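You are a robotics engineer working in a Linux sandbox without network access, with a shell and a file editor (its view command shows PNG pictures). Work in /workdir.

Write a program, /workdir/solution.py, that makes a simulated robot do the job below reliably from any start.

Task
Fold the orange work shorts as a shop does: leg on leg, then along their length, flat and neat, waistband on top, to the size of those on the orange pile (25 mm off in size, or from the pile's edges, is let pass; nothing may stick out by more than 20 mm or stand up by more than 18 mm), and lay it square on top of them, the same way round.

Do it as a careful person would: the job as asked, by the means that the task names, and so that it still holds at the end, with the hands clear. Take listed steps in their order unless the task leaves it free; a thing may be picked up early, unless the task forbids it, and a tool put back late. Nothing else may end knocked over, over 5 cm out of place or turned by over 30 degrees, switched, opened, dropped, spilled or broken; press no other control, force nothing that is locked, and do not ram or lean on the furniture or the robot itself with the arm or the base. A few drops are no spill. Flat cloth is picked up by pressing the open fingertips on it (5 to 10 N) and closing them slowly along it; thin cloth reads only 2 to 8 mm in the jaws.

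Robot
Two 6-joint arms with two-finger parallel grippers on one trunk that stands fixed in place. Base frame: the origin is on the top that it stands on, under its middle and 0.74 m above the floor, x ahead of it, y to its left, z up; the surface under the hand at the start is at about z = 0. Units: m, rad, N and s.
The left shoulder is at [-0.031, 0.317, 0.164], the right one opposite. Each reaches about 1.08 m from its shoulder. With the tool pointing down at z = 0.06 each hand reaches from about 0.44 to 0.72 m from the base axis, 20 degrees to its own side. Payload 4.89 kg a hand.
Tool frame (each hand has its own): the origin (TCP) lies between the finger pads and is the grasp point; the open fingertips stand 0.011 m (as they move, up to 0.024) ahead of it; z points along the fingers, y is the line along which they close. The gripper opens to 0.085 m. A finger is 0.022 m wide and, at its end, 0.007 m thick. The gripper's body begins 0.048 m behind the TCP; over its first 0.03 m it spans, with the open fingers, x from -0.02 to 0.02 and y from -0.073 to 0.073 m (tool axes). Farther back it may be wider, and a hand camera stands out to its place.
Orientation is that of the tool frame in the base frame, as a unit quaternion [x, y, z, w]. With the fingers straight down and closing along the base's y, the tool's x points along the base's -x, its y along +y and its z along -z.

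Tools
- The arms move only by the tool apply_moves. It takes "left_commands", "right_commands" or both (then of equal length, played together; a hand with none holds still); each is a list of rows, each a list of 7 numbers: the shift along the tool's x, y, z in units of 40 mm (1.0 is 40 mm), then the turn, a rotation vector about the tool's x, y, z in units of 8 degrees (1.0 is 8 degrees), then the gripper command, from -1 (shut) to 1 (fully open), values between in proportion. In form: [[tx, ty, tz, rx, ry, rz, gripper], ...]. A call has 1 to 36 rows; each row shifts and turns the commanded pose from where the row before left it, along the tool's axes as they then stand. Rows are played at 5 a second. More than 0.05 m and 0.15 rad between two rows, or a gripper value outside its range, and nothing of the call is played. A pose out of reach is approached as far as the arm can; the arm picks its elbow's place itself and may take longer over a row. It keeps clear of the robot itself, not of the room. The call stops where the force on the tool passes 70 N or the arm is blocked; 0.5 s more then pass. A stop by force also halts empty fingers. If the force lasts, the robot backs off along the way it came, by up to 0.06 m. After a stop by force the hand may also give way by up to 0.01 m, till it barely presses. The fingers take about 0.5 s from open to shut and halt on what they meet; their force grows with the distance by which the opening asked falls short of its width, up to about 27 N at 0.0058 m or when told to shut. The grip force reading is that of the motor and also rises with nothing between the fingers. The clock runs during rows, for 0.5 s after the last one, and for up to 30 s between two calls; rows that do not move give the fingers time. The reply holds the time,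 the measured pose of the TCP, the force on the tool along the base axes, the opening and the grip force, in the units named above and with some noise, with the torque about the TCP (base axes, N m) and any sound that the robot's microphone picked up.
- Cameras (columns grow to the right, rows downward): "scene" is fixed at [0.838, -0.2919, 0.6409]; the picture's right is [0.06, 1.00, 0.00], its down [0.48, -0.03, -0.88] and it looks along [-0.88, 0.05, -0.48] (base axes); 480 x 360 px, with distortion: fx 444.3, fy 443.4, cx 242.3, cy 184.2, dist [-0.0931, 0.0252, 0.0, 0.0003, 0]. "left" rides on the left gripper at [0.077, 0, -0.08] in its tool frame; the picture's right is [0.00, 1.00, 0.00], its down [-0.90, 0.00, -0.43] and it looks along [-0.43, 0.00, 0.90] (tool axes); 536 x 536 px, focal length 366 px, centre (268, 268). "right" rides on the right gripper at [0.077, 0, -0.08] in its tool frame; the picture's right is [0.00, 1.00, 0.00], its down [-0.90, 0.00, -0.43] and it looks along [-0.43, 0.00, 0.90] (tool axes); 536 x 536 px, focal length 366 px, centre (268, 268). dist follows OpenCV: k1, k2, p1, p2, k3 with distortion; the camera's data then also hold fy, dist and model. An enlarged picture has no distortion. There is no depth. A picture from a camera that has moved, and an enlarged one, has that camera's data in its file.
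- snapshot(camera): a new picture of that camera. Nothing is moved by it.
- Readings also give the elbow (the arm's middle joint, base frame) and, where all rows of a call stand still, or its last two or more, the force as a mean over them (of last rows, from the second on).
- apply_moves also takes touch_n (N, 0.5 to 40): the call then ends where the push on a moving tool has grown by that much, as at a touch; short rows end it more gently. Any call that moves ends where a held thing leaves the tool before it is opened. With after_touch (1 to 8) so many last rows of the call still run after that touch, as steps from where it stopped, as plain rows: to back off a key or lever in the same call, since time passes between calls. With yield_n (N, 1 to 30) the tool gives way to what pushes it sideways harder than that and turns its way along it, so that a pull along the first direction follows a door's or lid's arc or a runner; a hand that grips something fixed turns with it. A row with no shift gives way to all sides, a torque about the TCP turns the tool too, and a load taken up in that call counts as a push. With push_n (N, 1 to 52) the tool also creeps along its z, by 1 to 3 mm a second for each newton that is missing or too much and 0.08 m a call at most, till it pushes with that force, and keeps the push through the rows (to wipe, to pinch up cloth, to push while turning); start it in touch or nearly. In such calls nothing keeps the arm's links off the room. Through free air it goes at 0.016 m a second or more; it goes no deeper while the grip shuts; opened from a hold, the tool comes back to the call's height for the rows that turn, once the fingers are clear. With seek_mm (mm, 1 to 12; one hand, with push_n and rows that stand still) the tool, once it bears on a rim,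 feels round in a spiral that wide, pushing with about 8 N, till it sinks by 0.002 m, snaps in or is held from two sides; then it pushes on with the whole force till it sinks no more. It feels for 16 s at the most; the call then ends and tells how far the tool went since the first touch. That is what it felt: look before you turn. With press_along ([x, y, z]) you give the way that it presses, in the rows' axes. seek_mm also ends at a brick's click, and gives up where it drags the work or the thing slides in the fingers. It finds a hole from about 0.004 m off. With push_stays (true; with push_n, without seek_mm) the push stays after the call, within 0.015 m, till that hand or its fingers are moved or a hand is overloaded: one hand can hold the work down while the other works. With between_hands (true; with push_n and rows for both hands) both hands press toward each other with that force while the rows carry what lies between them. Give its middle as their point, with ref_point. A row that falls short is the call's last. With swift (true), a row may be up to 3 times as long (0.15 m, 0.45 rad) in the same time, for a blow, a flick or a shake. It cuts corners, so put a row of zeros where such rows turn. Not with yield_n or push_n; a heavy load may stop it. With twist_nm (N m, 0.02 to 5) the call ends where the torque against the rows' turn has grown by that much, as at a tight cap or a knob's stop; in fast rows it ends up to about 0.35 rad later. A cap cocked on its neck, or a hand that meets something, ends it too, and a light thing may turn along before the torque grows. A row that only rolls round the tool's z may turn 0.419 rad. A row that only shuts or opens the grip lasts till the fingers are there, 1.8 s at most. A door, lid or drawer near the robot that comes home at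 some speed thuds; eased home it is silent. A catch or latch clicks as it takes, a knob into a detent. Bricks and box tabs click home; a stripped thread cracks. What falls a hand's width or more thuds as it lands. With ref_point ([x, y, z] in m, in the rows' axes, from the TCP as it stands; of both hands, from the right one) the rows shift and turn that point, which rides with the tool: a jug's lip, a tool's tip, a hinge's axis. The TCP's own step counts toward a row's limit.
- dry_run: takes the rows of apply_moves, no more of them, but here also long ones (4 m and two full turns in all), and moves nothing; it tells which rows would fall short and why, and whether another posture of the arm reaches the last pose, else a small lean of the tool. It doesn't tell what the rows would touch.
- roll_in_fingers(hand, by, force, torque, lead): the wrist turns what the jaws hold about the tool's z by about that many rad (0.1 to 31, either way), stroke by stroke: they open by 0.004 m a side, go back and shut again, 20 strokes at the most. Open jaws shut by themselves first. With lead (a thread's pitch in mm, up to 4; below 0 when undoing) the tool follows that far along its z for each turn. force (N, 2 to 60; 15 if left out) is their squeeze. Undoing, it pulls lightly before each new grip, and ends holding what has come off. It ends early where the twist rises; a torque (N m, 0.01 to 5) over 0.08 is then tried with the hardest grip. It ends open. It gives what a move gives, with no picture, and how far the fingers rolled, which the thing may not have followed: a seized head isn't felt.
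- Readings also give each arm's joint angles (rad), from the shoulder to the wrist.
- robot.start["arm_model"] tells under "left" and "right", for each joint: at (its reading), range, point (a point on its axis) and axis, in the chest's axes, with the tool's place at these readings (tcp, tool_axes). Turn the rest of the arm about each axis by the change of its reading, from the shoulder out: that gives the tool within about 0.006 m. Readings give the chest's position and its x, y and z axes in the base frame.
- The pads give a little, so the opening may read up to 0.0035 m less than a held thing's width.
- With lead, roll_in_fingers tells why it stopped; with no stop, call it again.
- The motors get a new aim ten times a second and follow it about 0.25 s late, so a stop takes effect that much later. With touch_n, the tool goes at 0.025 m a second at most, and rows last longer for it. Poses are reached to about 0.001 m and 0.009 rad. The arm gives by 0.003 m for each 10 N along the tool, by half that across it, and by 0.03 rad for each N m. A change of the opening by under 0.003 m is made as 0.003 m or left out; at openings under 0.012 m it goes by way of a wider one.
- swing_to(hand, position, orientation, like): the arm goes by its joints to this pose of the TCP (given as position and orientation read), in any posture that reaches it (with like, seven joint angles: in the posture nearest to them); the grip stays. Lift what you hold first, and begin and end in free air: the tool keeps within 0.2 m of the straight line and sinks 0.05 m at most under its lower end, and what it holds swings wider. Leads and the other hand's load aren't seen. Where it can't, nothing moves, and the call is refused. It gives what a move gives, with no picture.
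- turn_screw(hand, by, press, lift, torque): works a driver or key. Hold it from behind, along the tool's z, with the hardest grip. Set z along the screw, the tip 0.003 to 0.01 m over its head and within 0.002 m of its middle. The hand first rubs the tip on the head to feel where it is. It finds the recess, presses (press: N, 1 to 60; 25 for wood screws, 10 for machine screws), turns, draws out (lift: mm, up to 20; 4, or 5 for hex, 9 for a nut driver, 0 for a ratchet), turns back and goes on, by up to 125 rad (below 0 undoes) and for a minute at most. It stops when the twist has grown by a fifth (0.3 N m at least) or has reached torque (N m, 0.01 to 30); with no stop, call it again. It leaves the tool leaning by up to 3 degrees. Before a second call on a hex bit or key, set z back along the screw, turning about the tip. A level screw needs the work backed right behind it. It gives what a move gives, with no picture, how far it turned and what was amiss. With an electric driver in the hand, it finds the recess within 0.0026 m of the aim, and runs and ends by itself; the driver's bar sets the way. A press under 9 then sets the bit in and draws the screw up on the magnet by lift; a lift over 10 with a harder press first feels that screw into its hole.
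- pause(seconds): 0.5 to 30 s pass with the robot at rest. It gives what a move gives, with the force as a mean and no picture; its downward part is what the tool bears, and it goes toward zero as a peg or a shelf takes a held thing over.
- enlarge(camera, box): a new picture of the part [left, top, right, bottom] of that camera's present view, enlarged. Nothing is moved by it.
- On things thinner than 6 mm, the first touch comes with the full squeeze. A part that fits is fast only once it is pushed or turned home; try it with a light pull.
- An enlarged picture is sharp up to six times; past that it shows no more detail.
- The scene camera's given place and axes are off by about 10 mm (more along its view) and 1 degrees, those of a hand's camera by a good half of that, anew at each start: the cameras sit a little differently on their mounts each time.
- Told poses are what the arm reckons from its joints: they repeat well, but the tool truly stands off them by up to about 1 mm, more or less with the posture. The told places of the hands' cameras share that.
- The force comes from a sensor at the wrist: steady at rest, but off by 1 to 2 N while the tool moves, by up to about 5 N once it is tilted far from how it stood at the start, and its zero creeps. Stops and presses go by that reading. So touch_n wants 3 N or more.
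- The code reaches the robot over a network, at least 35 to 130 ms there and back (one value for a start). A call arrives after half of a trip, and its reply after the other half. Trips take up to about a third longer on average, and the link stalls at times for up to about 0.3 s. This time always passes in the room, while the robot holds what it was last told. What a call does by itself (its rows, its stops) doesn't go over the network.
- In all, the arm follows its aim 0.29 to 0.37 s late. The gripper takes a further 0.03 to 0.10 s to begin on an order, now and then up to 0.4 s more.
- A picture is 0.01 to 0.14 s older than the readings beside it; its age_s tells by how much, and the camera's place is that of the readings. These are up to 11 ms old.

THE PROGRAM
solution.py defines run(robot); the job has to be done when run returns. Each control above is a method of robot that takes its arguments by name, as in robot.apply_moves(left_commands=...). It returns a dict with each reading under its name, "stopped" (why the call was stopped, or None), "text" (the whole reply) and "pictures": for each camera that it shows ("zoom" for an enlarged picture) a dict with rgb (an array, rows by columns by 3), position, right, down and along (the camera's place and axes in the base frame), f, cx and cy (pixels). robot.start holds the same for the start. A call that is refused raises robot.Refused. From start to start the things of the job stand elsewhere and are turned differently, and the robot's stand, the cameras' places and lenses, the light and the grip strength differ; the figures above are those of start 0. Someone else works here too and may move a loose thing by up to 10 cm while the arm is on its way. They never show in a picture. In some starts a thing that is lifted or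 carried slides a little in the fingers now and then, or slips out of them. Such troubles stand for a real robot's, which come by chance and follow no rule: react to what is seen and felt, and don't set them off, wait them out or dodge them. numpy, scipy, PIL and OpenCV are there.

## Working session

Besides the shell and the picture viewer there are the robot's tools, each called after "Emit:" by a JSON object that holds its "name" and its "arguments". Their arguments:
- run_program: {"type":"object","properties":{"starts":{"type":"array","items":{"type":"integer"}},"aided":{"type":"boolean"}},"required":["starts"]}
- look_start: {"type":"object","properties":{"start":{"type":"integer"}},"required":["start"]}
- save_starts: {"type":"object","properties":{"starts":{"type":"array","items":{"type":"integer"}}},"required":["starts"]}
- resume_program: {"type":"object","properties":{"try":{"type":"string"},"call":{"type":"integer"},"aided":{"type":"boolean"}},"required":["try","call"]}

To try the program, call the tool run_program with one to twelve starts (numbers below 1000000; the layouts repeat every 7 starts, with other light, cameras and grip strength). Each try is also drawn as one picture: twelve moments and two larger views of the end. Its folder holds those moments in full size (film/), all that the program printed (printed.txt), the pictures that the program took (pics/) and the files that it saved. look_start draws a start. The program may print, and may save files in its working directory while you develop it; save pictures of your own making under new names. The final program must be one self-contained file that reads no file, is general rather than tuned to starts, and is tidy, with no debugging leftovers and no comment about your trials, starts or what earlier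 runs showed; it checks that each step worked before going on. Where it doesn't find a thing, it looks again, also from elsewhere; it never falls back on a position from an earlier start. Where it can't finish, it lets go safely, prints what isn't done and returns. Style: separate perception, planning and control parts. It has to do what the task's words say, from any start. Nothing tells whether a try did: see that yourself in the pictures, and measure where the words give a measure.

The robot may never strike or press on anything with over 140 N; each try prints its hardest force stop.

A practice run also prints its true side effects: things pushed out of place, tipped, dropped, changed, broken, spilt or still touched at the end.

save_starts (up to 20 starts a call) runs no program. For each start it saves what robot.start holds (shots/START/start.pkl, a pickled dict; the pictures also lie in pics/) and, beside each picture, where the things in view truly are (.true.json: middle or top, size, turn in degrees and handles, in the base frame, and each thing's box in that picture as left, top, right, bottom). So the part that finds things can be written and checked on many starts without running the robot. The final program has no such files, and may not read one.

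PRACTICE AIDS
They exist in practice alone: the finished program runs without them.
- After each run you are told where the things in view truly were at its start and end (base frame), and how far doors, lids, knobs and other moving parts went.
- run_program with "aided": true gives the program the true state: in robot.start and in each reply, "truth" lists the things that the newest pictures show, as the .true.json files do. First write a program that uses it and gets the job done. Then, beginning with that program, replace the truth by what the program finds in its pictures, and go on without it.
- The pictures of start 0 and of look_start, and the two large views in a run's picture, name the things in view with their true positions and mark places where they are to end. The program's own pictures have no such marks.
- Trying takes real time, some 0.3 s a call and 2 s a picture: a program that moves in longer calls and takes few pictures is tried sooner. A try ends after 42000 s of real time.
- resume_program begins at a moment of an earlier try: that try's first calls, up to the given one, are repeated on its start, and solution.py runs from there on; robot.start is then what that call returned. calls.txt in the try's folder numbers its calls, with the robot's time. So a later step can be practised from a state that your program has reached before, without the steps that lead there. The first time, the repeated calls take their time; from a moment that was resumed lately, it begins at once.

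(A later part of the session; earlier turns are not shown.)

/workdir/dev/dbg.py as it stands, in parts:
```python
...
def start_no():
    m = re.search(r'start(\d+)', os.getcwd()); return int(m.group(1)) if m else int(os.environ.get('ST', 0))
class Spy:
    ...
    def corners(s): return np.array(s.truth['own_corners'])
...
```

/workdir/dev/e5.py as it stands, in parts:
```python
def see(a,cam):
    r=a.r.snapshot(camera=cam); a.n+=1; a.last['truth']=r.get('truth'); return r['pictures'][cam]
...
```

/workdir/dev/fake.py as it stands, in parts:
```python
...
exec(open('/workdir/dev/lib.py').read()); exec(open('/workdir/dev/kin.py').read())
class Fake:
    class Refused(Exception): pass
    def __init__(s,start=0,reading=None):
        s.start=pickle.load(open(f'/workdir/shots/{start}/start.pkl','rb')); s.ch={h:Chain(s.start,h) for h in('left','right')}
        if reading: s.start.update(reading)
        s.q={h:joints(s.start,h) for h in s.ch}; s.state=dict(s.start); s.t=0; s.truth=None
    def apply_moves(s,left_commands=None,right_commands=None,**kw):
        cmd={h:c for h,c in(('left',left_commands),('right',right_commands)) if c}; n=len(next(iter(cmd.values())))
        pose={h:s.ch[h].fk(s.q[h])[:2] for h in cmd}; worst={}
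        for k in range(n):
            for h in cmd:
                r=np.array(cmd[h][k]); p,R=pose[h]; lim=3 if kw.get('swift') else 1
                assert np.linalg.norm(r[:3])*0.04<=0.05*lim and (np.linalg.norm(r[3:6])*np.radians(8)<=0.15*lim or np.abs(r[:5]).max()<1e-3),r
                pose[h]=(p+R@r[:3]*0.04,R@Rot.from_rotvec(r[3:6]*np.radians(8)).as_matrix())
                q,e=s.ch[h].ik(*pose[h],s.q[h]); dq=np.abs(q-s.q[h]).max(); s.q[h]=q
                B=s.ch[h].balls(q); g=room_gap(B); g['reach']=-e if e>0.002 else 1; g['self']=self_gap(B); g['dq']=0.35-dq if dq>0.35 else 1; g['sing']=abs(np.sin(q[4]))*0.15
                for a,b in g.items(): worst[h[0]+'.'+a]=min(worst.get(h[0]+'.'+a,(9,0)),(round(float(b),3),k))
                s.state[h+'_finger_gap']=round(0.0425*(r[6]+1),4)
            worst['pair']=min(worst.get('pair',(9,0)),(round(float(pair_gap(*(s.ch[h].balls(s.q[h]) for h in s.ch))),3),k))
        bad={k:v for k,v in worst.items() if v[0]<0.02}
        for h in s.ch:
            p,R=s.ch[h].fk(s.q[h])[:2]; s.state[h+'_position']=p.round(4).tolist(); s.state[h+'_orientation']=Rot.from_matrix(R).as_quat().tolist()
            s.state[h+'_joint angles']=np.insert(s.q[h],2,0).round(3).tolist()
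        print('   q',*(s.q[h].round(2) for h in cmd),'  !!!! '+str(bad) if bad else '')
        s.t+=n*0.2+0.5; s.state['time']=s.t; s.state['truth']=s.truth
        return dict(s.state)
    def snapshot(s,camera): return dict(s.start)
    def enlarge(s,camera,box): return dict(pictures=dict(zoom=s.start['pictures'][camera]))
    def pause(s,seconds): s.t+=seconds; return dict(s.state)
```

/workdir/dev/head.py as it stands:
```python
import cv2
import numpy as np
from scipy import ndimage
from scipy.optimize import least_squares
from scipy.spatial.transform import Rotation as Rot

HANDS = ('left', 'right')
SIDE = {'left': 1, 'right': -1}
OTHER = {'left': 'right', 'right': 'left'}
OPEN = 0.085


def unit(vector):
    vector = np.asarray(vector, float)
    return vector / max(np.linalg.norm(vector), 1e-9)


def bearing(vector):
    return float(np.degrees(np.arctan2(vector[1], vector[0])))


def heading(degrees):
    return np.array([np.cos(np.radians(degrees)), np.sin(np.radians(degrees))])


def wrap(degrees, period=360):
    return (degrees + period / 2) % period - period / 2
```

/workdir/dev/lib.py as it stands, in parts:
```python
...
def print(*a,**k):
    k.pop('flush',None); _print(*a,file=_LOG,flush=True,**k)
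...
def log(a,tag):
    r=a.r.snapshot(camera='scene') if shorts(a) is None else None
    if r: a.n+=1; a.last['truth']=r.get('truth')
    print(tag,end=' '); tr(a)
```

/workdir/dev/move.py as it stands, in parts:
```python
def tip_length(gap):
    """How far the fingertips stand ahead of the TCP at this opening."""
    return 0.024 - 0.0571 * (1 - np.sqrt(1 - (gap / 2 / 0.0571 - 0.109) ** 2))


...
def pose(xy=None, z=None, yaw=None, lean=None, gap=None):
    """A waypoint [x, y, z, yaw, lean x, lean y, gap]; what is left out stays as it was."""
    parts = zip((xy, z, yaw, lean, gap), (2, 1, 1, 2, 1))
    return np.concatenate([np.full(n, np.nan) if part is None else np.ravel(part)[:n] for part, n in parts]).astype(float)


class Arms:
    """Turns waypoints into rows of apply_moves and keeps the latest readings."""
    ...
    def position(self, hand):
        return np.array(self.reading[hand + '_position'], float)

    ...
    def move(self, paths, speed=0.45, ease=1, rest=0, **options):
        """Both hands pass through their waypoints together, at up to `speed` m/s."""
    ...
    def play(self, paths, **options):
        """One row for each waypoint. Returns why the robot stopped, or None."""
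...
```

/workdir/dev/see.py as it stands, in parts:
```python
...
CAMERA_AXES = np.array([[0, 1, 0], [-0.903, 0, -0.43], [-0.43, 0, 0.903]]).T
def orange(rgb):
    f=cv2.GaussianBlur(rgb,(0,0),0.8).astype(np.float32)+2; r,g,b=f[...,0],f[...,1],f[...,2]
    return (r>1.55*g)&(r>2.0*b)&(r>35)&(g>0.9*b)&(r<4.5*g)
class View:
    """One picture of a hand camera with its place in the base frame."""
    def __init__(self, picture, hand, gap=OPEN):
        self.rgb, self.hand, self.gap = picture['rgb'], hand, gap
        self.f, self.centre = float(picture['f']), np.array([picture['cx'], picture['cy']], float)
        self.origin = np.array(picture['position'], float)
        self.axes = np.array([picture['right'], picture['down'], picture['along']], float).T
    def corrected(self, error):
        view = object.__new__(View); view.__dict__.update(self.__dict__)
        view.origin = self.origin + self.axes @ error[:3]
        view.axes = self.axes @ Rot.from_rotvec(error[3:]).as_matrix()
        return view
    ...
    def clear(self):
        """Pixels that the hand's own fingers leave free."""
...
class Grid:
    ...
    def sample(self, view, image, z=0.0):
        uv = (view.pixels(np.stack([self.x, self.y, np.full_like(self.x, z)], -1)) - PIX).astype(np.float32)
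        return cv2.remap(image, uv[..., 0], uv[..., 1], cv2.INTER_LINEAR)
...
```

View /workdir/pics/a.png

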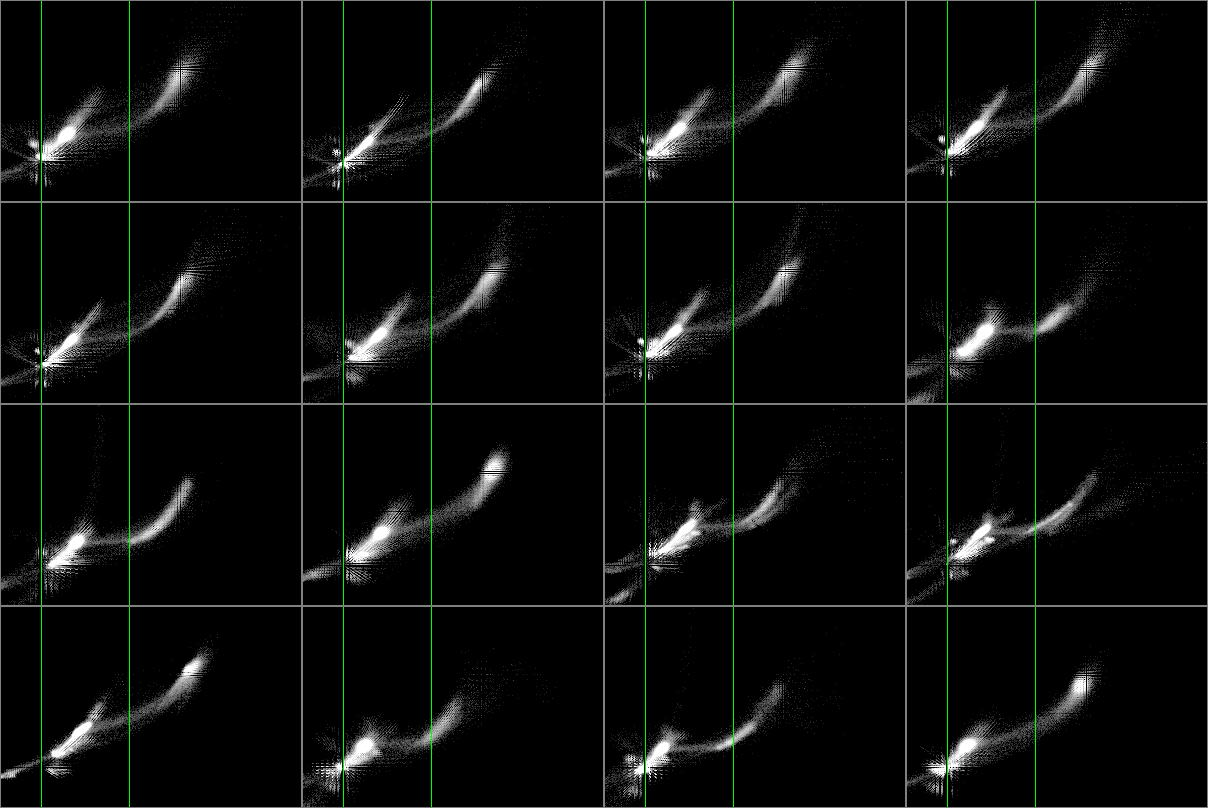

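```bash
cd /workdir; python3 - <<'E'
s=open('/workdir/dev/see.py').read()
a=s.index('def orange'); b=s.index('class View')
s=s[:a]+'''def orange(rgb):
    """Pixels of orange cloth: clearly redder than wood, whatever the light's cast."""
    red, green, blue = np.log(cv2.GaussianBlur(rgb, (0, 0), 0.7).astype(np.float32) + 3).transpose(2, 0, 1)
    redness = red - green - 0.7 * (green - blue)
    plain = (redness < 0.17) & (red > np.log(50))
    return (redness > (np.median(redness[plain]) if plain.any() else 0.04) + 0.16) & (red > np.log(30))
'''+s[b:]
s+='''
BENCH = Grid(-0.2, 0.57, -1.0, 0.6, 0.002)
def footprint(views, grid=BENCH, z=0.004):
    """Cells that look orange in every view that shows them."""
    votes = np.zeros(grid.x.shape, int); vetoes = votes.copy()
    for view in views:
        shown = grid.sample(view, view.clear() * 255, z) == 255
        cloth = grid.sample(view, orange(view.rgb).astype(np.uint8) * 255, z) > 127
        votes += shown & cloth; vetoes += shown & ~cloth
    return cv2.morphologyEx(((votes > 0) & (vetoes == 0)).astype(np.uint8), cv2.MORPH_OPEN, np.ones((3, 3), np.uint8))
def blob_points(mask, grid=BENCH):
    count, labels, stats, _ = cv2.connectedComponentsWithStats(mask)
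    if count < 2: return np.zeros((0, 2))
    chosen = labels == 1 + np.argmax(stats[1:, cv2.CC_STAT_AREA])
    return np.stack([grid.x[chosen], grid.y[chosen]], 1)
def far_tip(points, direction):
    """The outermost point along `direction`, and the way from it into the cloth."""
    reach = points @ direction
    tip = points[reach > reach.max() - 0.003].mean(0)
    near = points[np.linalg.norm(points - tip, axis=1) < 0.06]
    return tip, unit(near.mean(0) - tip)
'''
open('/workdir/dev/see.py','w').write(s)
E
cat > dev/e6.py <<'E'
class Job:
    def __init__(s, robot):
        s.robot = robot; s.arms = Arms(robot); s.errors = {h: np.zeros(6) for h in HANDS}
    def look(s, hand):
        return View(s.robot.snapshot(camera=hand)['pictures'][hand], hand, s.arms.gap(hand)).corrected(s.errors[hand])
    def both(s): return [s.look(h) for h in HANDS]
    def zooms(s, view, size=170):
        m = cv2.morphologyEx((orange(view.rgb) & (view.clear() > 0)).astype(np.uint8), cv2.MORPH_OPEN, np.ones((5, 5), np.uint8)); m[400:] = 0
        n, l, st, _ = cv2.connectedComponentsWithStats(m)
        if n < 2: return
        k = 1 + np.argmax(st[1:, 4]); x, y, w, h = st[k, :4]; m = l == k
        for v in np.linspace(max(0, min(y - 5, 536 - size)), min(536 - size, max(0, y + h + 5 - size)), int(np.ceil((h + 10) / size))):
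            for u in np.linspace(max(0, min(x - 5, 536 - size)), min(536 - size, max(0, x + w + 5 - size)), int(np.ceil((w + 10) / size))):
                if m[int(v):int(v) + size, int(u):int(u) + size].sum() > 300: s.robot.enlarge(camera=view.hand, box=[int(u), int(v), int(u) + size, int(v) + size])
    def survey(s):
        a = s.arms; views = []
        a.move({h: pose(z=0.42, gap=OPEN) for h in HANDS}, ease=0)
        a.move({'left': pose((0.35, 0.2), 0.3, 40), 'right': pose((0.25, -0.62), 0.48, -90)}, 0.6, rest=1); views += s.both()
        a.move({'left': pose((0.33, 0.22), 0.25, -20), 'right': pose((0.36, -0.3), 0.27, 0)}, 0.6, rest=1); views += s.both()
        a.move({h: pose((0.33, 0.22 * SIDE[h]), 0.5, -90 * SIDE[h]) for h in HANDS}, 0.6, rest=1); views += s.both()
        s.errors = mount_errors(views); log('calib', mount_errors.info, s.errors); pickle.dump(s.errors, open('errors.pkl', 'wb'))
    def pinch(s, spots, gap=0.07, z=0.0, via=None):
        a = s.arms
        a.move({h: (via or {}).get(h, []) + [pose(xy, 0.075 + z, yaw, (0, 0), gap)] for h, (xy, yaw) in spots.items()}, 0.5)
        rows = [pose(z=z + tip_length(gap) + d) for d in (0.03, 0.01, 0, 0)] + [pose(z=z + tip_length(g), gap=g) for g in np.linspace(gap, 0, 5)[1:]]
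        a.play({h: rows + rows[-1:] for h in spots})
        return all(a.gap(h) > 0.001 for h in spots)
    def let_go(s, hands, z=0.004, gap=0.045):
        s.arms.play({h: [pose(z=z + tip_length(g), gap=g) for g in np.linspace(0, gap, 4)[1:]] + [pose(), pose(z=0.05), pose(z=0.09)] for h in hands})
    def overview(s, zoom=False):
        s.arms.move({h: pose((0.35, 0.17 * SIDE[h]), 0.5, -90 * SIDE[h], (0, 0), OPEN) for h in HANDS}, 0.6, rest=1)
        views = s.both()
        if zoom:
            for v in views: s.zooms(v)
        return views
    def tip(s, views, direction, y0=-0.45, x0=0.12):
        m = footprint(views); m[(BENCH.y < y0) | (BENCH.x < x0)] = 0
        tip, inward = far_tip(blob_points(m), np.array(direction, float))
        C = s.robot.corners(); d = np.linalg.norm(C - np.r_[tip, 0], axis=1); i = int(np.argmin(d))
        log('TIP', tip, 'inward', round(bearing(inward)), 'is', 'HHWW'[i] + str(i), 'off', round(d[i], 3))
        return tip, inward, i
    def held(s, hand):
        d = np.linalg.norm(s.robot.corners() - s.arms.position(hand), axis=1); i = int(np.argmin(d))
        log('HELD', hand, 'HHWW'[i] + str(i), round(d[i], 3)); return i
    def stretch(s, most, force=5):
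        a = s.arms; line = a.position('left') - a.position('right'); d = np.linalg.norm(line)
        a.move({h: pose(*np.split(a.position(h) + SIDE[h] * unit(line) * max(most - d, 0.002) / 2, [2])) for h in HANDS}, 0.12, ease=0, touch_n=force)
        d = np.linalg.norm(a.position('left') - a.position('right')); log('SPAN', round(d, 3)); return d
    def shake(s, hands, dx=0.05):
        a = s.arms
        a.play({h: [pose(a.aim[h][:2] + (k * dx, 0)) for k in (-1, -1, 0, 0, -1, -1, 0, 0, 0)] for h in hands})

def yaw_near(yaw, hand): return -90 * SIDE[hand] + wrap(yaw + 90 * SIDE[hand])
def seam_pose(wh, span, x, h, y=0.0, turn=0.0):
    """both hands on a seam, centre line level at height h; turn: 0 upright, 90 laid toward +x"""
    out = {}
    for hand in HANDS:
        r = 0.175 if hand == wh else 0.285
        out[hand] = pose((x + r * np.sin(np.radians(turn)), y + SIDE[hand] * np.sqrt(span ** 2 - 0.11 ** 2) / 2), h + r * np.cos(np.radians(turn)), -90 * SIDE[hand], (0, 0))
    return out
def chain(*steps): return {h: [st[h] for st in steps] for h in steps[0]}
def trail(job, wh, span, shake):
    a = job.arms; y = -0.04 * SIDE[wh]
    a.move(chain(seam_pose(wh, span - 0.05, 0.42, 0.22, y), seam_pose(wh, span - 0.04, 0.50, 0.345, y)), 0.4)
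    span = job.stretch(0.50)
    if span > 0.49: return None
    span -= 0.008
    if shake: job.shake(HANDS)
    job.robot.snapshot(camera='scene')
    a.move(chain(*[seam_pose(wh, span, x, h, y) for x, h in ((0.525, 0.32), (0.515, 0.29), (0.40, 0.20), (0.27, 0.09), (0.17, 0.0))]), 0.25)
    return span
def seam_spots(W, H, C, wh, inset=0.012):
    along = unit((H - W)[:2]); inward = np.array([-along[1], along[0]]); inward *= np.sign(inward @ (C - W)[:2])
    spots = {wh: W[:2] + 0.022 * along + inset * inward, OTHER[wh]: H[:2] - 0.022 * along + inset * inward}
    return {wh: (spots[wh], yaw_near(bearing(along), wh)), OTHER[wh]: (spots[OTHER[wh]], yaw_near(bearing(-along), OTHER[wh]))}
def run(robot):
    robot = Spy(robot); job = Job(robot); a = job.arms; k = start_no() % 12
    job.survey()
    xy, z, yaw = [((0.215, -0.182), 0, 150), ((0.20, -0.18), 0, 90), ((0.10, -0.14), 0.035, 90), ((0.16, -0.13), 0.003, 90)][k % 4]
    shake = k >= 6
    if not job.pinch({'right': (xy, yaw)}, OPEN, z, {'right': [pose(xy, 0.3, yaw)]}): return
    a.move({'right': [pose((0.26, -0.14), 0.3), pose((0.33, -0.06), 0.66, 90)], 'left': [pose(), pose((0.36, 0.3), 0.42)]}, 0.5, rest=2)
    a.move({'right': [pose((0.35, -0.1), 0.56), pose((0.40, -0.50), 0.24)], 'left': [pose(), pose((0.36, 0.02), 0.36)]}, 0.35, rest=1)
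    tip, inward, i = job.tip([job.look('left')], (0, 1))
    if not job.pinch({'left': (tip + 0.025 * inward, yaw_near(bearing(inward), 'left'))}): return
    a.move({'right': pose((0.42, -0.42), 0.15)}, 0.5); a.play({'right': [pose(gap=OPEN)]})
    a.move({'left': [pose((0.34, 0.05), 0.4, -90), pose((0.31, 0.15), 0.685)], 'right': [pose(z=0.35), pose((0.36, -0.2), 0.42)]}, 0.5, rest=2)
    a.move({'left': [pose((0.33, 0.2), 0.62), pose((0.38, 0.66), 0.30)], 'right': [pose(), pose((0.36, 0.04), 0.36)]}, 0.35, rest=1)
    tip, inward, i = job.tip([job.look('right')], (0, -1)); job.held('left')
    if not job.pinch({'right': (tip + 0.025 * inward, yaw_near(bearing(inward), 'right'))}): return
    a.move({'left': [pose((0.40, 0.55), 0.45), pose((0.48, 0.26), 0.56, -90)], 'right': [pose((0.40, 0.05), 0.3), pose((0.48, -0.26), 0.56, 90)]}, 0.45)
    span = job.stretch(0.62) - 0.005
    if shake: job.shake(HANDS)
    robot.snapshot(camera='scene')
    a.move({h: [pose((x, SIDE[h] * span / 2), z) for x, z in ((0.52, 0.50), (0.51, 0.42), (0.21, 0.26))] for h in HANDS}, 0.3, rest=1)
    tip, inward, i = job.tip(job.both(), (1, 0), x0=0.3); held = {h: job.held(h) for h in HANDS}
    keep = [h for h in HANDS if abs(held[h] - i) == 2]
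    if not keep: log('no seam'); job.overview(); return
    keep = keep[0]; swap = OTHER[keep]; wh = keep if held[keep] > 1 else swap
    log('KEEP', keep, 'nearer is', 'left' if tip[1] > 0 else 'right', 'W hand', wh)
    a.move({swap: pose((0.27, 0.24 * SIDE[swap]), 0.13)}, 0.4); a.play({swap: [pose(gap=OPEN)]})
    a.move({swap: [pose(z=0.22), pose((0.42, tip[1] + 0.03 * SIDE[swap]), 0.3)]}, 0.5, rest=1)
    tip, inward, i = job.tip([job.look(swap)], (1, 0), x0=0.3)
    yaw = -90 * SIDE[swap] + np.clip(wrap(bearing(inward) + 90 * SIDE[swap]), -55, 55)
    spot = tip + 0.025 * inward; spot[0] = min(spot[0], 0.505)
    if not job.pinch({swap: (spot, yaw)}, 0.06): return
    a.move({swap: pose(z=0.15)})
    span = trail(job, wh, 0.43, shake)
    if span is None: job.both(); return
    job.both()
    y = -0.04 * SIDE[wh]
    end = seam_pose(wh, span, 0.11, 0.0, y, 90)
    for h in HANDS: end[h][2] = 0.035
    a.move(chain(seam_pose(wh, span, 0.15, -0.02, y, 45), end), 0.3); job.let_go(HANDS, 0.01)
    held = {h: i for h in HANDS for i in [job.held(h)]}
    job.overview(True)
    C = robot.corners(); iw = 5 - held[wh]; ih = iw - 2
    log('SEAM', C[iw], C[ih], np.linalg.norm(C[iw] - C[ih]))
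    if not job.pinch(seam_spots(C[iw], C[ih], C[5 - iw], wh), 0.05): return
    a.move({h: pose(z=0.12) for h in HANDS})
    span = trail(job, wh, 0.43, shake)
    if span is None: job.both(); return
    job.both()
    C = robot.corners(); spots = seam_spots(C[5 - iw], C[3 - iw], np.array([0, 0, 0]), wh, 0.02); log('SEAM', C[5 - iw], C[3 - iw], spots)
    a.move(chain(seam_pose(wh, span, 0.19, -0.02, y, 45), {h: pose(np.minimum(spots[h][0], 0.505), 0.05, spots[h][1]) for h in HANDS}, {h: pose(z=0.03) for h in HANDS}), 0.3)
    job.let_go(HANDS, 0.005); job.overview(True)
    C = robot.corners(); W, H = C[2:].mean(0), C[:2].mean(0); log('MATCH W', C[2] - C[3], 'H', C[0] - C[1])
    spots = seam_spots(W, H, np.array([0, 0, 0]), wh, 0.016)
    if not job.pinch({h: (np.minimum(p, 0.51), yaw) for h, (p, yaw) in spots.items()}, 0.06, 0.001): return
    a.move(chain({h: pose(z=0.12) for h in HANDS}, seam_pose(wh, 0.39, 0.35, 0.06, y)), 0.35)
    span = job.stretch(0.47) - 0.008
    job.shake(HANDS); robot.snapshot(camera='scene')
    end = seam_pose(wh, span, 0.215, 0.03, y, 90)
    for h in HANDS: end[h][3] += 15 * SIDE[wh]
    a.move(chain(seam_pose(wh, span, 0.15, 0.05, y), seam_pose(wh, span, 0.15, 0.01, y), seam_pose(wh, span, 0.2, -0.02, y, 45), end), 0.3)
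    job.let_go(HANDS, 0.004); job.overview(True)
    C = robot.corners(); log('MATCH W', C[2] - C[3], 'H', C[0] - C[1])
E
cat > dev/fake2.py <<'E'
import sys,pickle,os
for f in ('head','dbg','move','see','kin'): exec(open(f'/workdir/dev/{f}.py').read())
_src=open('/workdir/dev/fake.py').read(); exec(_src[_src.index('class Fake'):].replace("print('   q',*(s.q[h].round(2) for h in cmd),'  !!!! '+str(bad) if bad else '')","bad={k:v for k,v in bad.items() if 'dq' not in k}; bad and print('  !!!! '+str(bad))").replace("s.state[h+'_finger_gap']=round(0.0425*(r[6]+1),4)","s.state[h+'_finger_gap']=max(0.003,round(0.0425*(r[6]+1),4))"))
Fake.start_text=''
E
cat > /tmp/t.py <<'E'
exec(open('/workdir/dev/fake2.py').read()); exec(open('/workdir/dev/e6.py').read())
r=Fake(int(os.environ.get('ST',0))); r.state['text']=''; r.state['stopped']=None
for h in HANDS: r.start['pictures'].setdefault(h,r.start['pictures']['scene'])
WH=int(os.environ.get('WH',0)); sg=1 if WH else -1
mount_errors=lambda v:{h:np.zeros(6) for h in HANDS}; mount_errors.info=0
pickle.dump=lambda *a:0
tips=iter([((0.35,-0.07),(0,-1),0),((0.34,0.12),(0,1),3),((0.48,0.13*sg),(-1,0),1),((0.48,0.13*sg),(-1,0),1)])
Job.tip=lambda s,*a,**k:[np.array(v) if i<2 else v for i,v in enumerate(next(tips))]
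Job.held=lambda s,h:3 if (h=='left')==bool(WH) else 0
Job.zooms=lambda *a:0
_st=Job.stretch; Job.stretch=lambda s,most,force=5:_st(s,0.62 if most>0.6 else 0.43)
Spy.corners=lambda s:np.array([[0.51,-0.27*sg,0],[0.51,-0.27*sg,0],[0.40,0.19*sg,0],[0.399,0.19*sg,0]])
run(r)
E
WH=0 python3 /tmp/t.py | grep -A1 '!!!!\|Error\|Trace' | cut -c1-200; echo; WH=1 ST=1 python3 /tmp/t.py | grep -A1 '!!!!\|Error' | cut -c1-200;  WH=1 ST=1 python3 /tmp/t.py | tail -4
```

```text
  !!!! {'l.wall': (0.013, 5)}
[49] t=58.8 (6 rows 58.8s, real 0) | l [0.493 0.251 0.075] F[0.0, 0.0, 0.0] g50.0 | r [ 0.394 -0.166  0.075] F[0.0, 0.0, 0.0] g50.0  
  !!!! {'l.wall': (0.013, 0)}
[50] t=61.1 (9 rows 2.3s, real 0) | l [0.493 0.251 0.024] F[0.0, 0.0, 0.0] g3.0 | r [ 0.393 -0.166  0.024] F[0.0, 0.0, 0.0] g3.0  
  !!!! {'l.wall': (0.013, 0)}
[51] t=62.2 (3 rows 1.1s, real 0) | l [0.493 0.251 0.12 ] F[0.0, 0.0, 0.0] g3.0 | r [ 0.393 -0.166  0.12 ] F[0.0, 0.0, 0.0] g3.0  
--
  !!!! {'l.wall': (0.017, 5)}
[63] t=75.3 (6 rows 75.3s, real 0) | l [0.489 0.252 0.076] F[0.0, 0.0, 0.0] g60.0 | r [ 0.389 -0.165  0.076] F[0.0, 0.0, 0.0] g60.0  
  !!!! {'l.wall': (0.017, 0)}
[64] t=77.6 (9 rows 2.3s, real 0) | l [0.489 0.252 0.025] F[0.0, 0.0, 0.0] g3.0 | r [ 0.389 -0.165  0.025] F[0.0, 0.0, 0.0] g3.0  
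  !!!! {'l.wall': (0.017, 0)}
[65] t=79.5 (7 rows 1.9s, real 0) | l [0.35  0.227 0.345] F[0.0, 0.0, 0.0] g3.0 | r [ 0.35  -0.147  0.235] F[0.0, 0.0, 0.0] g3.0  
--
  !!!! {'l.wall': (0.007, 12)}
[69] t=85.6 (13 rows 85.6s, real 0) | l [0.5   0.244 0.03 ] F[0.0, 0.0, 0.0] g3.0 | r [ 0.39  -0.164  0.03 ] F[0.0, 0.0, 0.0] g3.0  
  !!!! {'l.wall': (0.007, 0)}
[70] t=87.3 (6 rows 1.7s, real 0) | l [0.5   0.244 0.09 ] F[0.0, 0.0, 0.0] g45.0 | r [ 0.39  -0.164  0.09 ] F[0.0, 0.0, 0.0] g45.0  

  !!!! {'r.wall': (0.013, 5)}
[49] t=58.6 (6 rows 58.6s, real 0) | l [0.394 0.166 0.075] F[0.0, 0.0, 0.0] g50.0 | r [ 0.493 -0.251  0.075] F[0.0, 0.0, 0.0] g50.0  
  !!!! {'r.wall': (0.013, 0)}
[50] t=60.9 (9 rows 2.3s, real 0) | l [0.393 0.166 0.024] F[0.0, 0.0, 0.0] g3.0 | r [ 0.493 -0.251  0.024] F[0.0, 0.0, 0.0] g3.0  
  !!!! {'r.wall': (0.013, 0)}
[51] t=62.0 (3 rows 1.1s, real 0) | l [0.394 0.166 0.12 ] F[0.0, 0.0, 0.0] g3.0 | r [ 0.493 -0.251  0.12 ] F[0.0, 0.0, 0.0] g3.0  
--
  !!!! {'r.wall': (0.017, 5)}
[63] t=75.1 (6 rows 75.1s, real 0) | l [0.389 0.165 0.076] F[0.0, 0.0, 0.0] g60.0 | r [ 0.489 -0.252  0.076] F[0.0, 0.0, 0.0] g60.0  
  !!!! {'r.wall': (0.017, 0)}
[64] t=77.4 (9 rows 2.3s, real 0) | l [0.389 0.165 0.025] F[0.0, 0.0, 0.0] g3.0 | r [ 0.489 -0.252  0.025] F[0.0, 0.0, 0.0] g3.0  
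  !!!! {'r.wall': (0.017, 0)}
[65] t=79.3 (7 rows 1.9s, real 0) | l [0.35  0.147 0.235] F[0.0, 0.0, 0.0] g3.0 | r [ 0.35  -0.227  0.345] F[0.0, 0.0, 0.0] g3.0  
--
  !!!! {'r.wall': (0.007, 12)}
[69] t=85.4 (13 rows 85.4s, real 0) | l [0.39  0.164 0.03 ] F[0.0, 0.0, 0.0] g3.0 | r [ 0.5   -0.244  0.03 ] F[0.0, 0.0, 0.0] g3.0  
  !!!! {'r.wall': (0.007, 0)}
[70] t=87.1 (6 rows 1.7s, real 0) | l [0.39  0.164 0.09 ] F[0.0, 0.0, 0.0] g45.0 | r [ 0.5   -0.244  0.09 ] F[0.0, 0.0, 0.0] g45.0  
[71] t=88.8 (6 rows 1.7s, real 0) | l [0.35 0.17 0.5 ] F[0.0, 0.0, 0.0] g85.0 | r [ 0.35 -0.17  0.5 ] F[0.0, 0.0, 0.0] g85.0  
[72] snap left
[73] snap right
MATCH W [0.001 0.    0.   ] H [0. 0. 0.]
```

```bash
cd /workdir; cat dev/head.py dev/dbg.py dev/move.py dev/see.py dev/e6.py > solution.py
```

```text
(no output)
```

Emit:
{"name": "run_program", "arguments": {"starts": [24,25,26,27,28,29,30,31,32,33,34,35], "aided": true}}

```text
start 24: the program ran to its end; ended at 102 s after 63 calls; force stops 0; side effects: ws shorts is still touched; picture: runs/010_start24/film.png
truly, at the start (base frame, m): orange work shorts middle [0.077, -0.173, 0.03], its own corners (two of the hem, then the upper outer ends) [[0.02, -0.175, 0.001], [0.109, -0.068, 0.002], [0.053, -0.143, 0.029], [0.187, -0.122, 0.002]], the middle of its top edge [0.156, -0.108, 0.002], 22% lying open; folded orange shorts middle [0.109, -0.703, 0.024], turned -99.0 degrees
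truly, at the end (base frame, m): orange work shorts middle [0.493, 0.031, 0.42], its own corners (two of the hem, then the upper outer ends) [[0.522, -0.005, 0.101], [0.503, 0.298, 0.622], [0.423, 0.013, 0.326], [0.503, -0.22, 0.49]], the middle of its top edge [0.448, -0.113, 0.361], 17% lying open

start 25: the program ran to its end; ended at 99 s after 63 calls; force stops 0; side effects: ws shorts is still touched; picture: runs/010_start25/film.png
truly, at the start (base frame, m): orange work shorts middle [0.077, -0.173, 0.03], its own corners (two of the hem, then the upper outer ends) [[0.02, -0.175, 0.001], [0.109, -0.068, 0.002], [0.053, -0.143, 0.029], [0.187, -0.122, 0.002]], the middle of its top edge [0.156, -0.108, 0.002], 22% lying open; folded orange shorts middle [0.206, -0.673, 0.024], turned -77.0 degrees; folded orange shorts middle [0.192, -0.682, 0.008], turned -79.0 degrees
truly, at the end (base frame, m): orange work shorts middle [0.499, 0.026, 0.381], its own corners (two of the hem, then the upper outer ends) [[0.546, -0.044, 0.085], [0.508, 0.299, 0.629], [0.4, 0.019, 0.276], [0.501, -0.215, 0.484]], the middle of its top edge [0.46, -0.107, 0.325], 19% lying open

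start 26: the program ran to its end; ended at 102 s after 63 calls; force stops 0; side effects: ws shorts is still touched; picture: runs/010_start26/film.png
truly, at the start (base frame, m): orange work shorts middle [0.077, -0.173, 0.03], its own corners (two of the hem, then the upper outer ends) [[0.02, -0.175, 0.001], [0.109, -0.068, 0.002], [0.053, -0.143, 0.029], [0.187, -0.122, 0.002]], the middle of its top edge [0.156, -0.108, 0.002], 22% lying open; folded orange shorts middle [0.132, -0.688, 0.024], turned -77.0 degrees; folded orange shorts middle [0.117, -0.696, 0.008], turned -79.0 degrees
truly, at the end (base frame, m): orange work shorts middle [0.491, -0.004, 0.419], its own corners (two of the hem, then the upper outer ends) [[0.485, -0.042, 0.067], [0.502, 0.297, 0.627], [0.491, -0.123, 0.453], [0.5, -0.217, 0.498]], the middle of its top edge [0.456, -0.195, 0.403], 13% lying open

start 27: the program ran to its end; ended at 104 s after 63 calls; force stops 0; side effects: ws shorts is still touched; picture: runs/010_start27/film.png
truly, at the start (base frame, m): orange work shorts middle [0.077, -0.173, 0.03], its own corners (two of the hem, then the upper outer ends) [[0.02, -0.175, 0.001], [0.109, -0.068, 0.002], [0.053, -0.143, 0.029], [0.187, -0.122, 0.002]], the middle of its top edge [0.156, -0.108, 0.002], 22% lying open; folded orange shorts middle [0.076, -0.68, 0.024], turned -88.0 degrees
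truly, at the end (base frame, m): orange work shorts middle [0.497, 0.022, 0.394], its own corners (two of the hem, then the upper outer ends) [[0.52, -0.047, 0.063], [0.509, 0.3, 0.624], [0.414, 0.012, 0.293], [0.501, -0.222, 0.498]], the middle of its top edge [0.461, -0.127, 0.351], 18% lying open

start 28: the program ran to its end; ended at 108 s after 63 calls; force stops 0; side effects: ws shorts is still touched; picture: runs/010_start28/film.png
truly, at the start (base frame, m): orange work shorts middle [0.077, -0.173, 0.03], its own corners (two of the hem, then the upper outer ends) [[0.02, -0.175, 0.001], [0.109, -0.068, 0.002], [0.053, -0.143, 0.029], [0.187, -0.122, 0.002]], the middle of its top edge [0.156, -0.108, 0.002], 22% lying open; folded orange shorts middle [0.207, -0.687, 0.024], turned -84.0 degrees
truly, at the end (base frame, m): orange work shorts middle [0.493, 0.057, 0.439], its own corners (two of the hem, then the upper outer ends) [[0.486, 0.053, 0.124], [0.505, 0.308, 0.63], [0.436, 0.029, 0.353], [0.5, -0.216, 0.495]], the middle of its top edge [0.483, -0.092, 0.384], 15% lying open

start 29: the simulator could not run this start; take another

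start 30: the program ran to its end; ended at 80 s after 42 calls; force stops 0; side effects: ws shorts is still touched; picture: runs/010_start30/film.png
truly, at the start (base frame, m): orange work shorts middle [0.077, -0.173, 0.03], its own corners (two of the hem, then the upper outer ends) [[0.02, -0.175, 0.001], [0.109, -0.068, 0.002], [0.053, -0.143, 0.029], [0.187, -0.122, 0.002]], the middle of its top edge [0.156, -0.108, 0.002], 22% lying open; folded orange shorts middle [0.135, -0.678, 0.024], turned -81.0 degrees
truly, at the end (base frame, m): orange work shorts middle [0.49, -0.006, 0.388], its own corners (two of the hem, then the upper outer ends) [[0.488, 0.109, 0.058], [0.498, 0.294, 0.625], [0.516, -0.12, 0.404], [0.516, -0.245, 0.256]], the middle of its top edge [0.502, -0.236, 0.44], 14% lying open

start 31: the program ran to its end; ended at 106 s after 63 calls; force stops 0; side effects: ws shorts is still touched; picture: runs/010_start31/film.png
truly, at the start (base frame, m): orange work shorts middle [0.077, -0.173, 0.03], its own corners (two of the hem, then the upper outer ends) [[0.02, -0.175, 0.001], [0.109, -0.068, 0.002], [0.053, -0.143, 0.029], [0.187, -0.122, 0.002]], the middle of its top edge [0.156, -0.108, 0.002], 22% lying open
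truly, at the end (base frame, m): orange work shorts middle [0.405, -0.155, 0.138], its own corners (two of the hem, then the upper outer ends) [[0.354, 0.059, 0.008], [0.367, -0.145, 0.013], [0.478, -0.219, 0.115], [0.488, -0.152, 0.055]], the middle of its top edge [0.369, -0.153, 0.134], 18% lying open

start 32: the program crashed; ended at 57 s after 31 calls; force stops 0; side effects: ws shorts is still touched; picture: runs/010_start32/film.png
truly, at the start (base frame, m): orange work shorts middle [0.077, -0.173, 0.03], its own corners (two of the hem, then the upper outer ends) [[0.02, -0.175, 0.001], [0.109, -0.068, 0.002], [0.053, -0.143, 0.029], [0.187, -0.122, 0.002]], the middle of its top edge [0.156, -0.108, 0.002], 22% lying open; folded orange shorts middle [0.206, -0.673, 0.024], turned -77.0 degrees; folded orange shorts middle [0.192, -0.682, 0.008], turned -79.0 degrees
truly, at the end (base frame, m): orange work shorts middle [0.21, -0.075, 0.178], its own corners (two of the hem, then the upper outer ends) [[0.202, -0.262, 0.122], [0.201, 0.314, 0.235], [0.215, -0.033, 0.001], [0.202, -0.313, 0.162]], the middle of its top edge [0.228, -0.184, 0.081], 17% lying open; folded orange shorts middle [0.206, -0.673, 0.024], turned -77.0 degrees
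Traceback (most recent call last):
  File "solution.py", line 368, in run
    tip, inward, i = job.tip(job.both(), (1, 0), x0=0.3); held = {h: job.held(h) for h in HANDS}
                     ~~~~~~~^^^^^^^^^^^^^^^^^^^^^^^^^^^^
  File "solution.py", line 310, in tip
    tip, inward = far_tip(blob_points(m), np.array(direction, float))
                  ~~~~~~~^^^^^^^^^^^^^^^^^^^^^^^^^^^^^^^^^^^^^^^^^^^^
  File "solution.py", line 270, in far_tip
    tip = points[reach > reach.max() - 0.003].mean(0)
                         ~~~~~~~~~^^
ValueError: zero-size array to reduction operation maximum which has no identity

start 33: the program crashed; ended at 99 s after 58 calls; force stops 1, the hardest at 85 N; side effects: none; picture: runs/010_start33/film.png
truly, at the start (base frame, m): orange work shorts middle [0.077, -0.173, 0.03], its own corners (two of the hem, then the upper outer ends) [[0.02, -0.175, 0.001], [0.109, -0.068, 0.002], [0.053, -0.143, 0.029], [0.187, -0.122, 0.002]], the middle of its top edge [0.156, -0.108, 0.002], 22% lying open; folded orange shorts middle [0.132, -0.688, 0.024], turned -77.0 degrees
truly, at the end (base frame, m): orange work shorts middle [0.421, -0.243, 0.02], its own corners (two of the hem, then the upper outer ends) [[0.37, -0.3, 0.048], [0.488, -0.23, 0.002], [0.51, -0.162, 0.003], [0.513, -0.327, 0.015]], the middle of its top edge [0.596, -0.169, 0.018], 25% lying open
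Traceback (most recent call last):
  File "solution.py", line 391, in run
    if not job.pinch(seam_spots(C[iw], C[ih], C[5 - iw], wh), 0.05): return
           ~~~~~~~~~^^^^^^^^^^^^^^^^^^^^^^^^^^^^^^^^^^^^^^^^^^^^^^^
  File "solution.py", line 298, in pinch
    a.play({h: rows + rows[-1:] for h in spots})
    ~~~~~~^^^^^^^^^^^^^^^^^^^^^^^^^^^^^^^^^^^^^^
  File "solution.py", line 139, in play
    self.reading = self.robot.apply_moves(**rows, **options)
                   ~~~~~~~~~~~~~~~~~~~~~~^^^^^^^^^^^^^^^^^^^
  File "solution.py", line 46, in call
    t = time.time(); r = f(**kw); s.n += 1; s.keep(r)
                         ~^^^^^^
Refused: row 1 steps farther than a row can; nothing moved

start 34: the program crashed; ended at 61 s after 31 calls; force stops 0; side effects: ws shorts is still touched; picture: runs/010_start34/film.png
truly, at the start (base frame, m): orange work shorts middle [0.077, -0.173, 0.03], its own corners (two of the hem, then the upper outer ends) [[0.02, -0.175, 0.001], [0.109, -0.068, 0.002], [0.053, -0.143, 0.029], [0.187, -0.122, 0.002]], the middle of its top edge [0.156, -0.108, 0.002], 22% lying open
truly, at the end (base frame, m): orange work shorts middle [0.222, -0.061, 0.13], its own corners (two of the hem, then the upper outer ends) [[0.212, -0.262, 0.18], [0.213, 0.313, 0.23], [0.356, 0.044, 0.008], [0.213, -0.293, 0.02]], the middle of its top edge [0.297, -0.139, 0.001], 24% lying open
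Traceback (most recent call last):
  File "solution.py", line 368, in run
    tip, inward, i = job.tip(job.both(), (1, 0), x0=0.3); held = {h: job.held(h) for h in HANDS}
                     ~~~~~~~^^^^^^^^^^^^^^^^^^^^^^^^^^^^
  File "solution.py", line 310, in tip
    tip, inward = far_tip(blob_points(m), np.array(direction, float))
                  ~~~~~~~^^^^^^^^^^^^^^^^^^^^^^^^^^^^^^^^^^^^^^^^^^^^
  File "solution.py", line 270, in far_tip
    tip = points[reach > reach.max() - 0.003].mean(0)
                         ~~~~~~~~~^^
ValueError: zero-size array to reduction operation maximum which has no identity

start 35: the program ran to its end; ended at 104 s after 65 calls; force stops 0; side effects: ws shorts is still touched; picture: runs/010_start35/film.png
truly, at the start (base frame, m): orange work shorts middle [0.077, -0.173, 0.03], its own corners (two of the hem, then the upper outer ends) [[0.02, -0.175, 0.001], [0.109, -0.068, 0.002], [0.053, -0.143, 0.029], [0.187, -0.122, 0.002]], the middle of its top edge [0.156, -0.108, 0.002], 22% lying open; folded orange shorts middle [0.207, -0.687, 0.024], turned -84.0 degrees; folded orange shorts middle [0.19, -0.699, 0.008], turned -86.0 degrees
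truly, at the end (base frame, m): orange work shorts middle [0.493, 0.03, 0.399], its own corners (two of the hem, then the upper outer ends) [[0.518, -0.021, 0.075], [0.5, 0.301, 0.621], [0.408, 0.013, 0.31], [0.496, -0.219, 0.48]], the middle of its top edge [0.44, -0.102, 0.332], 17% lying open
```

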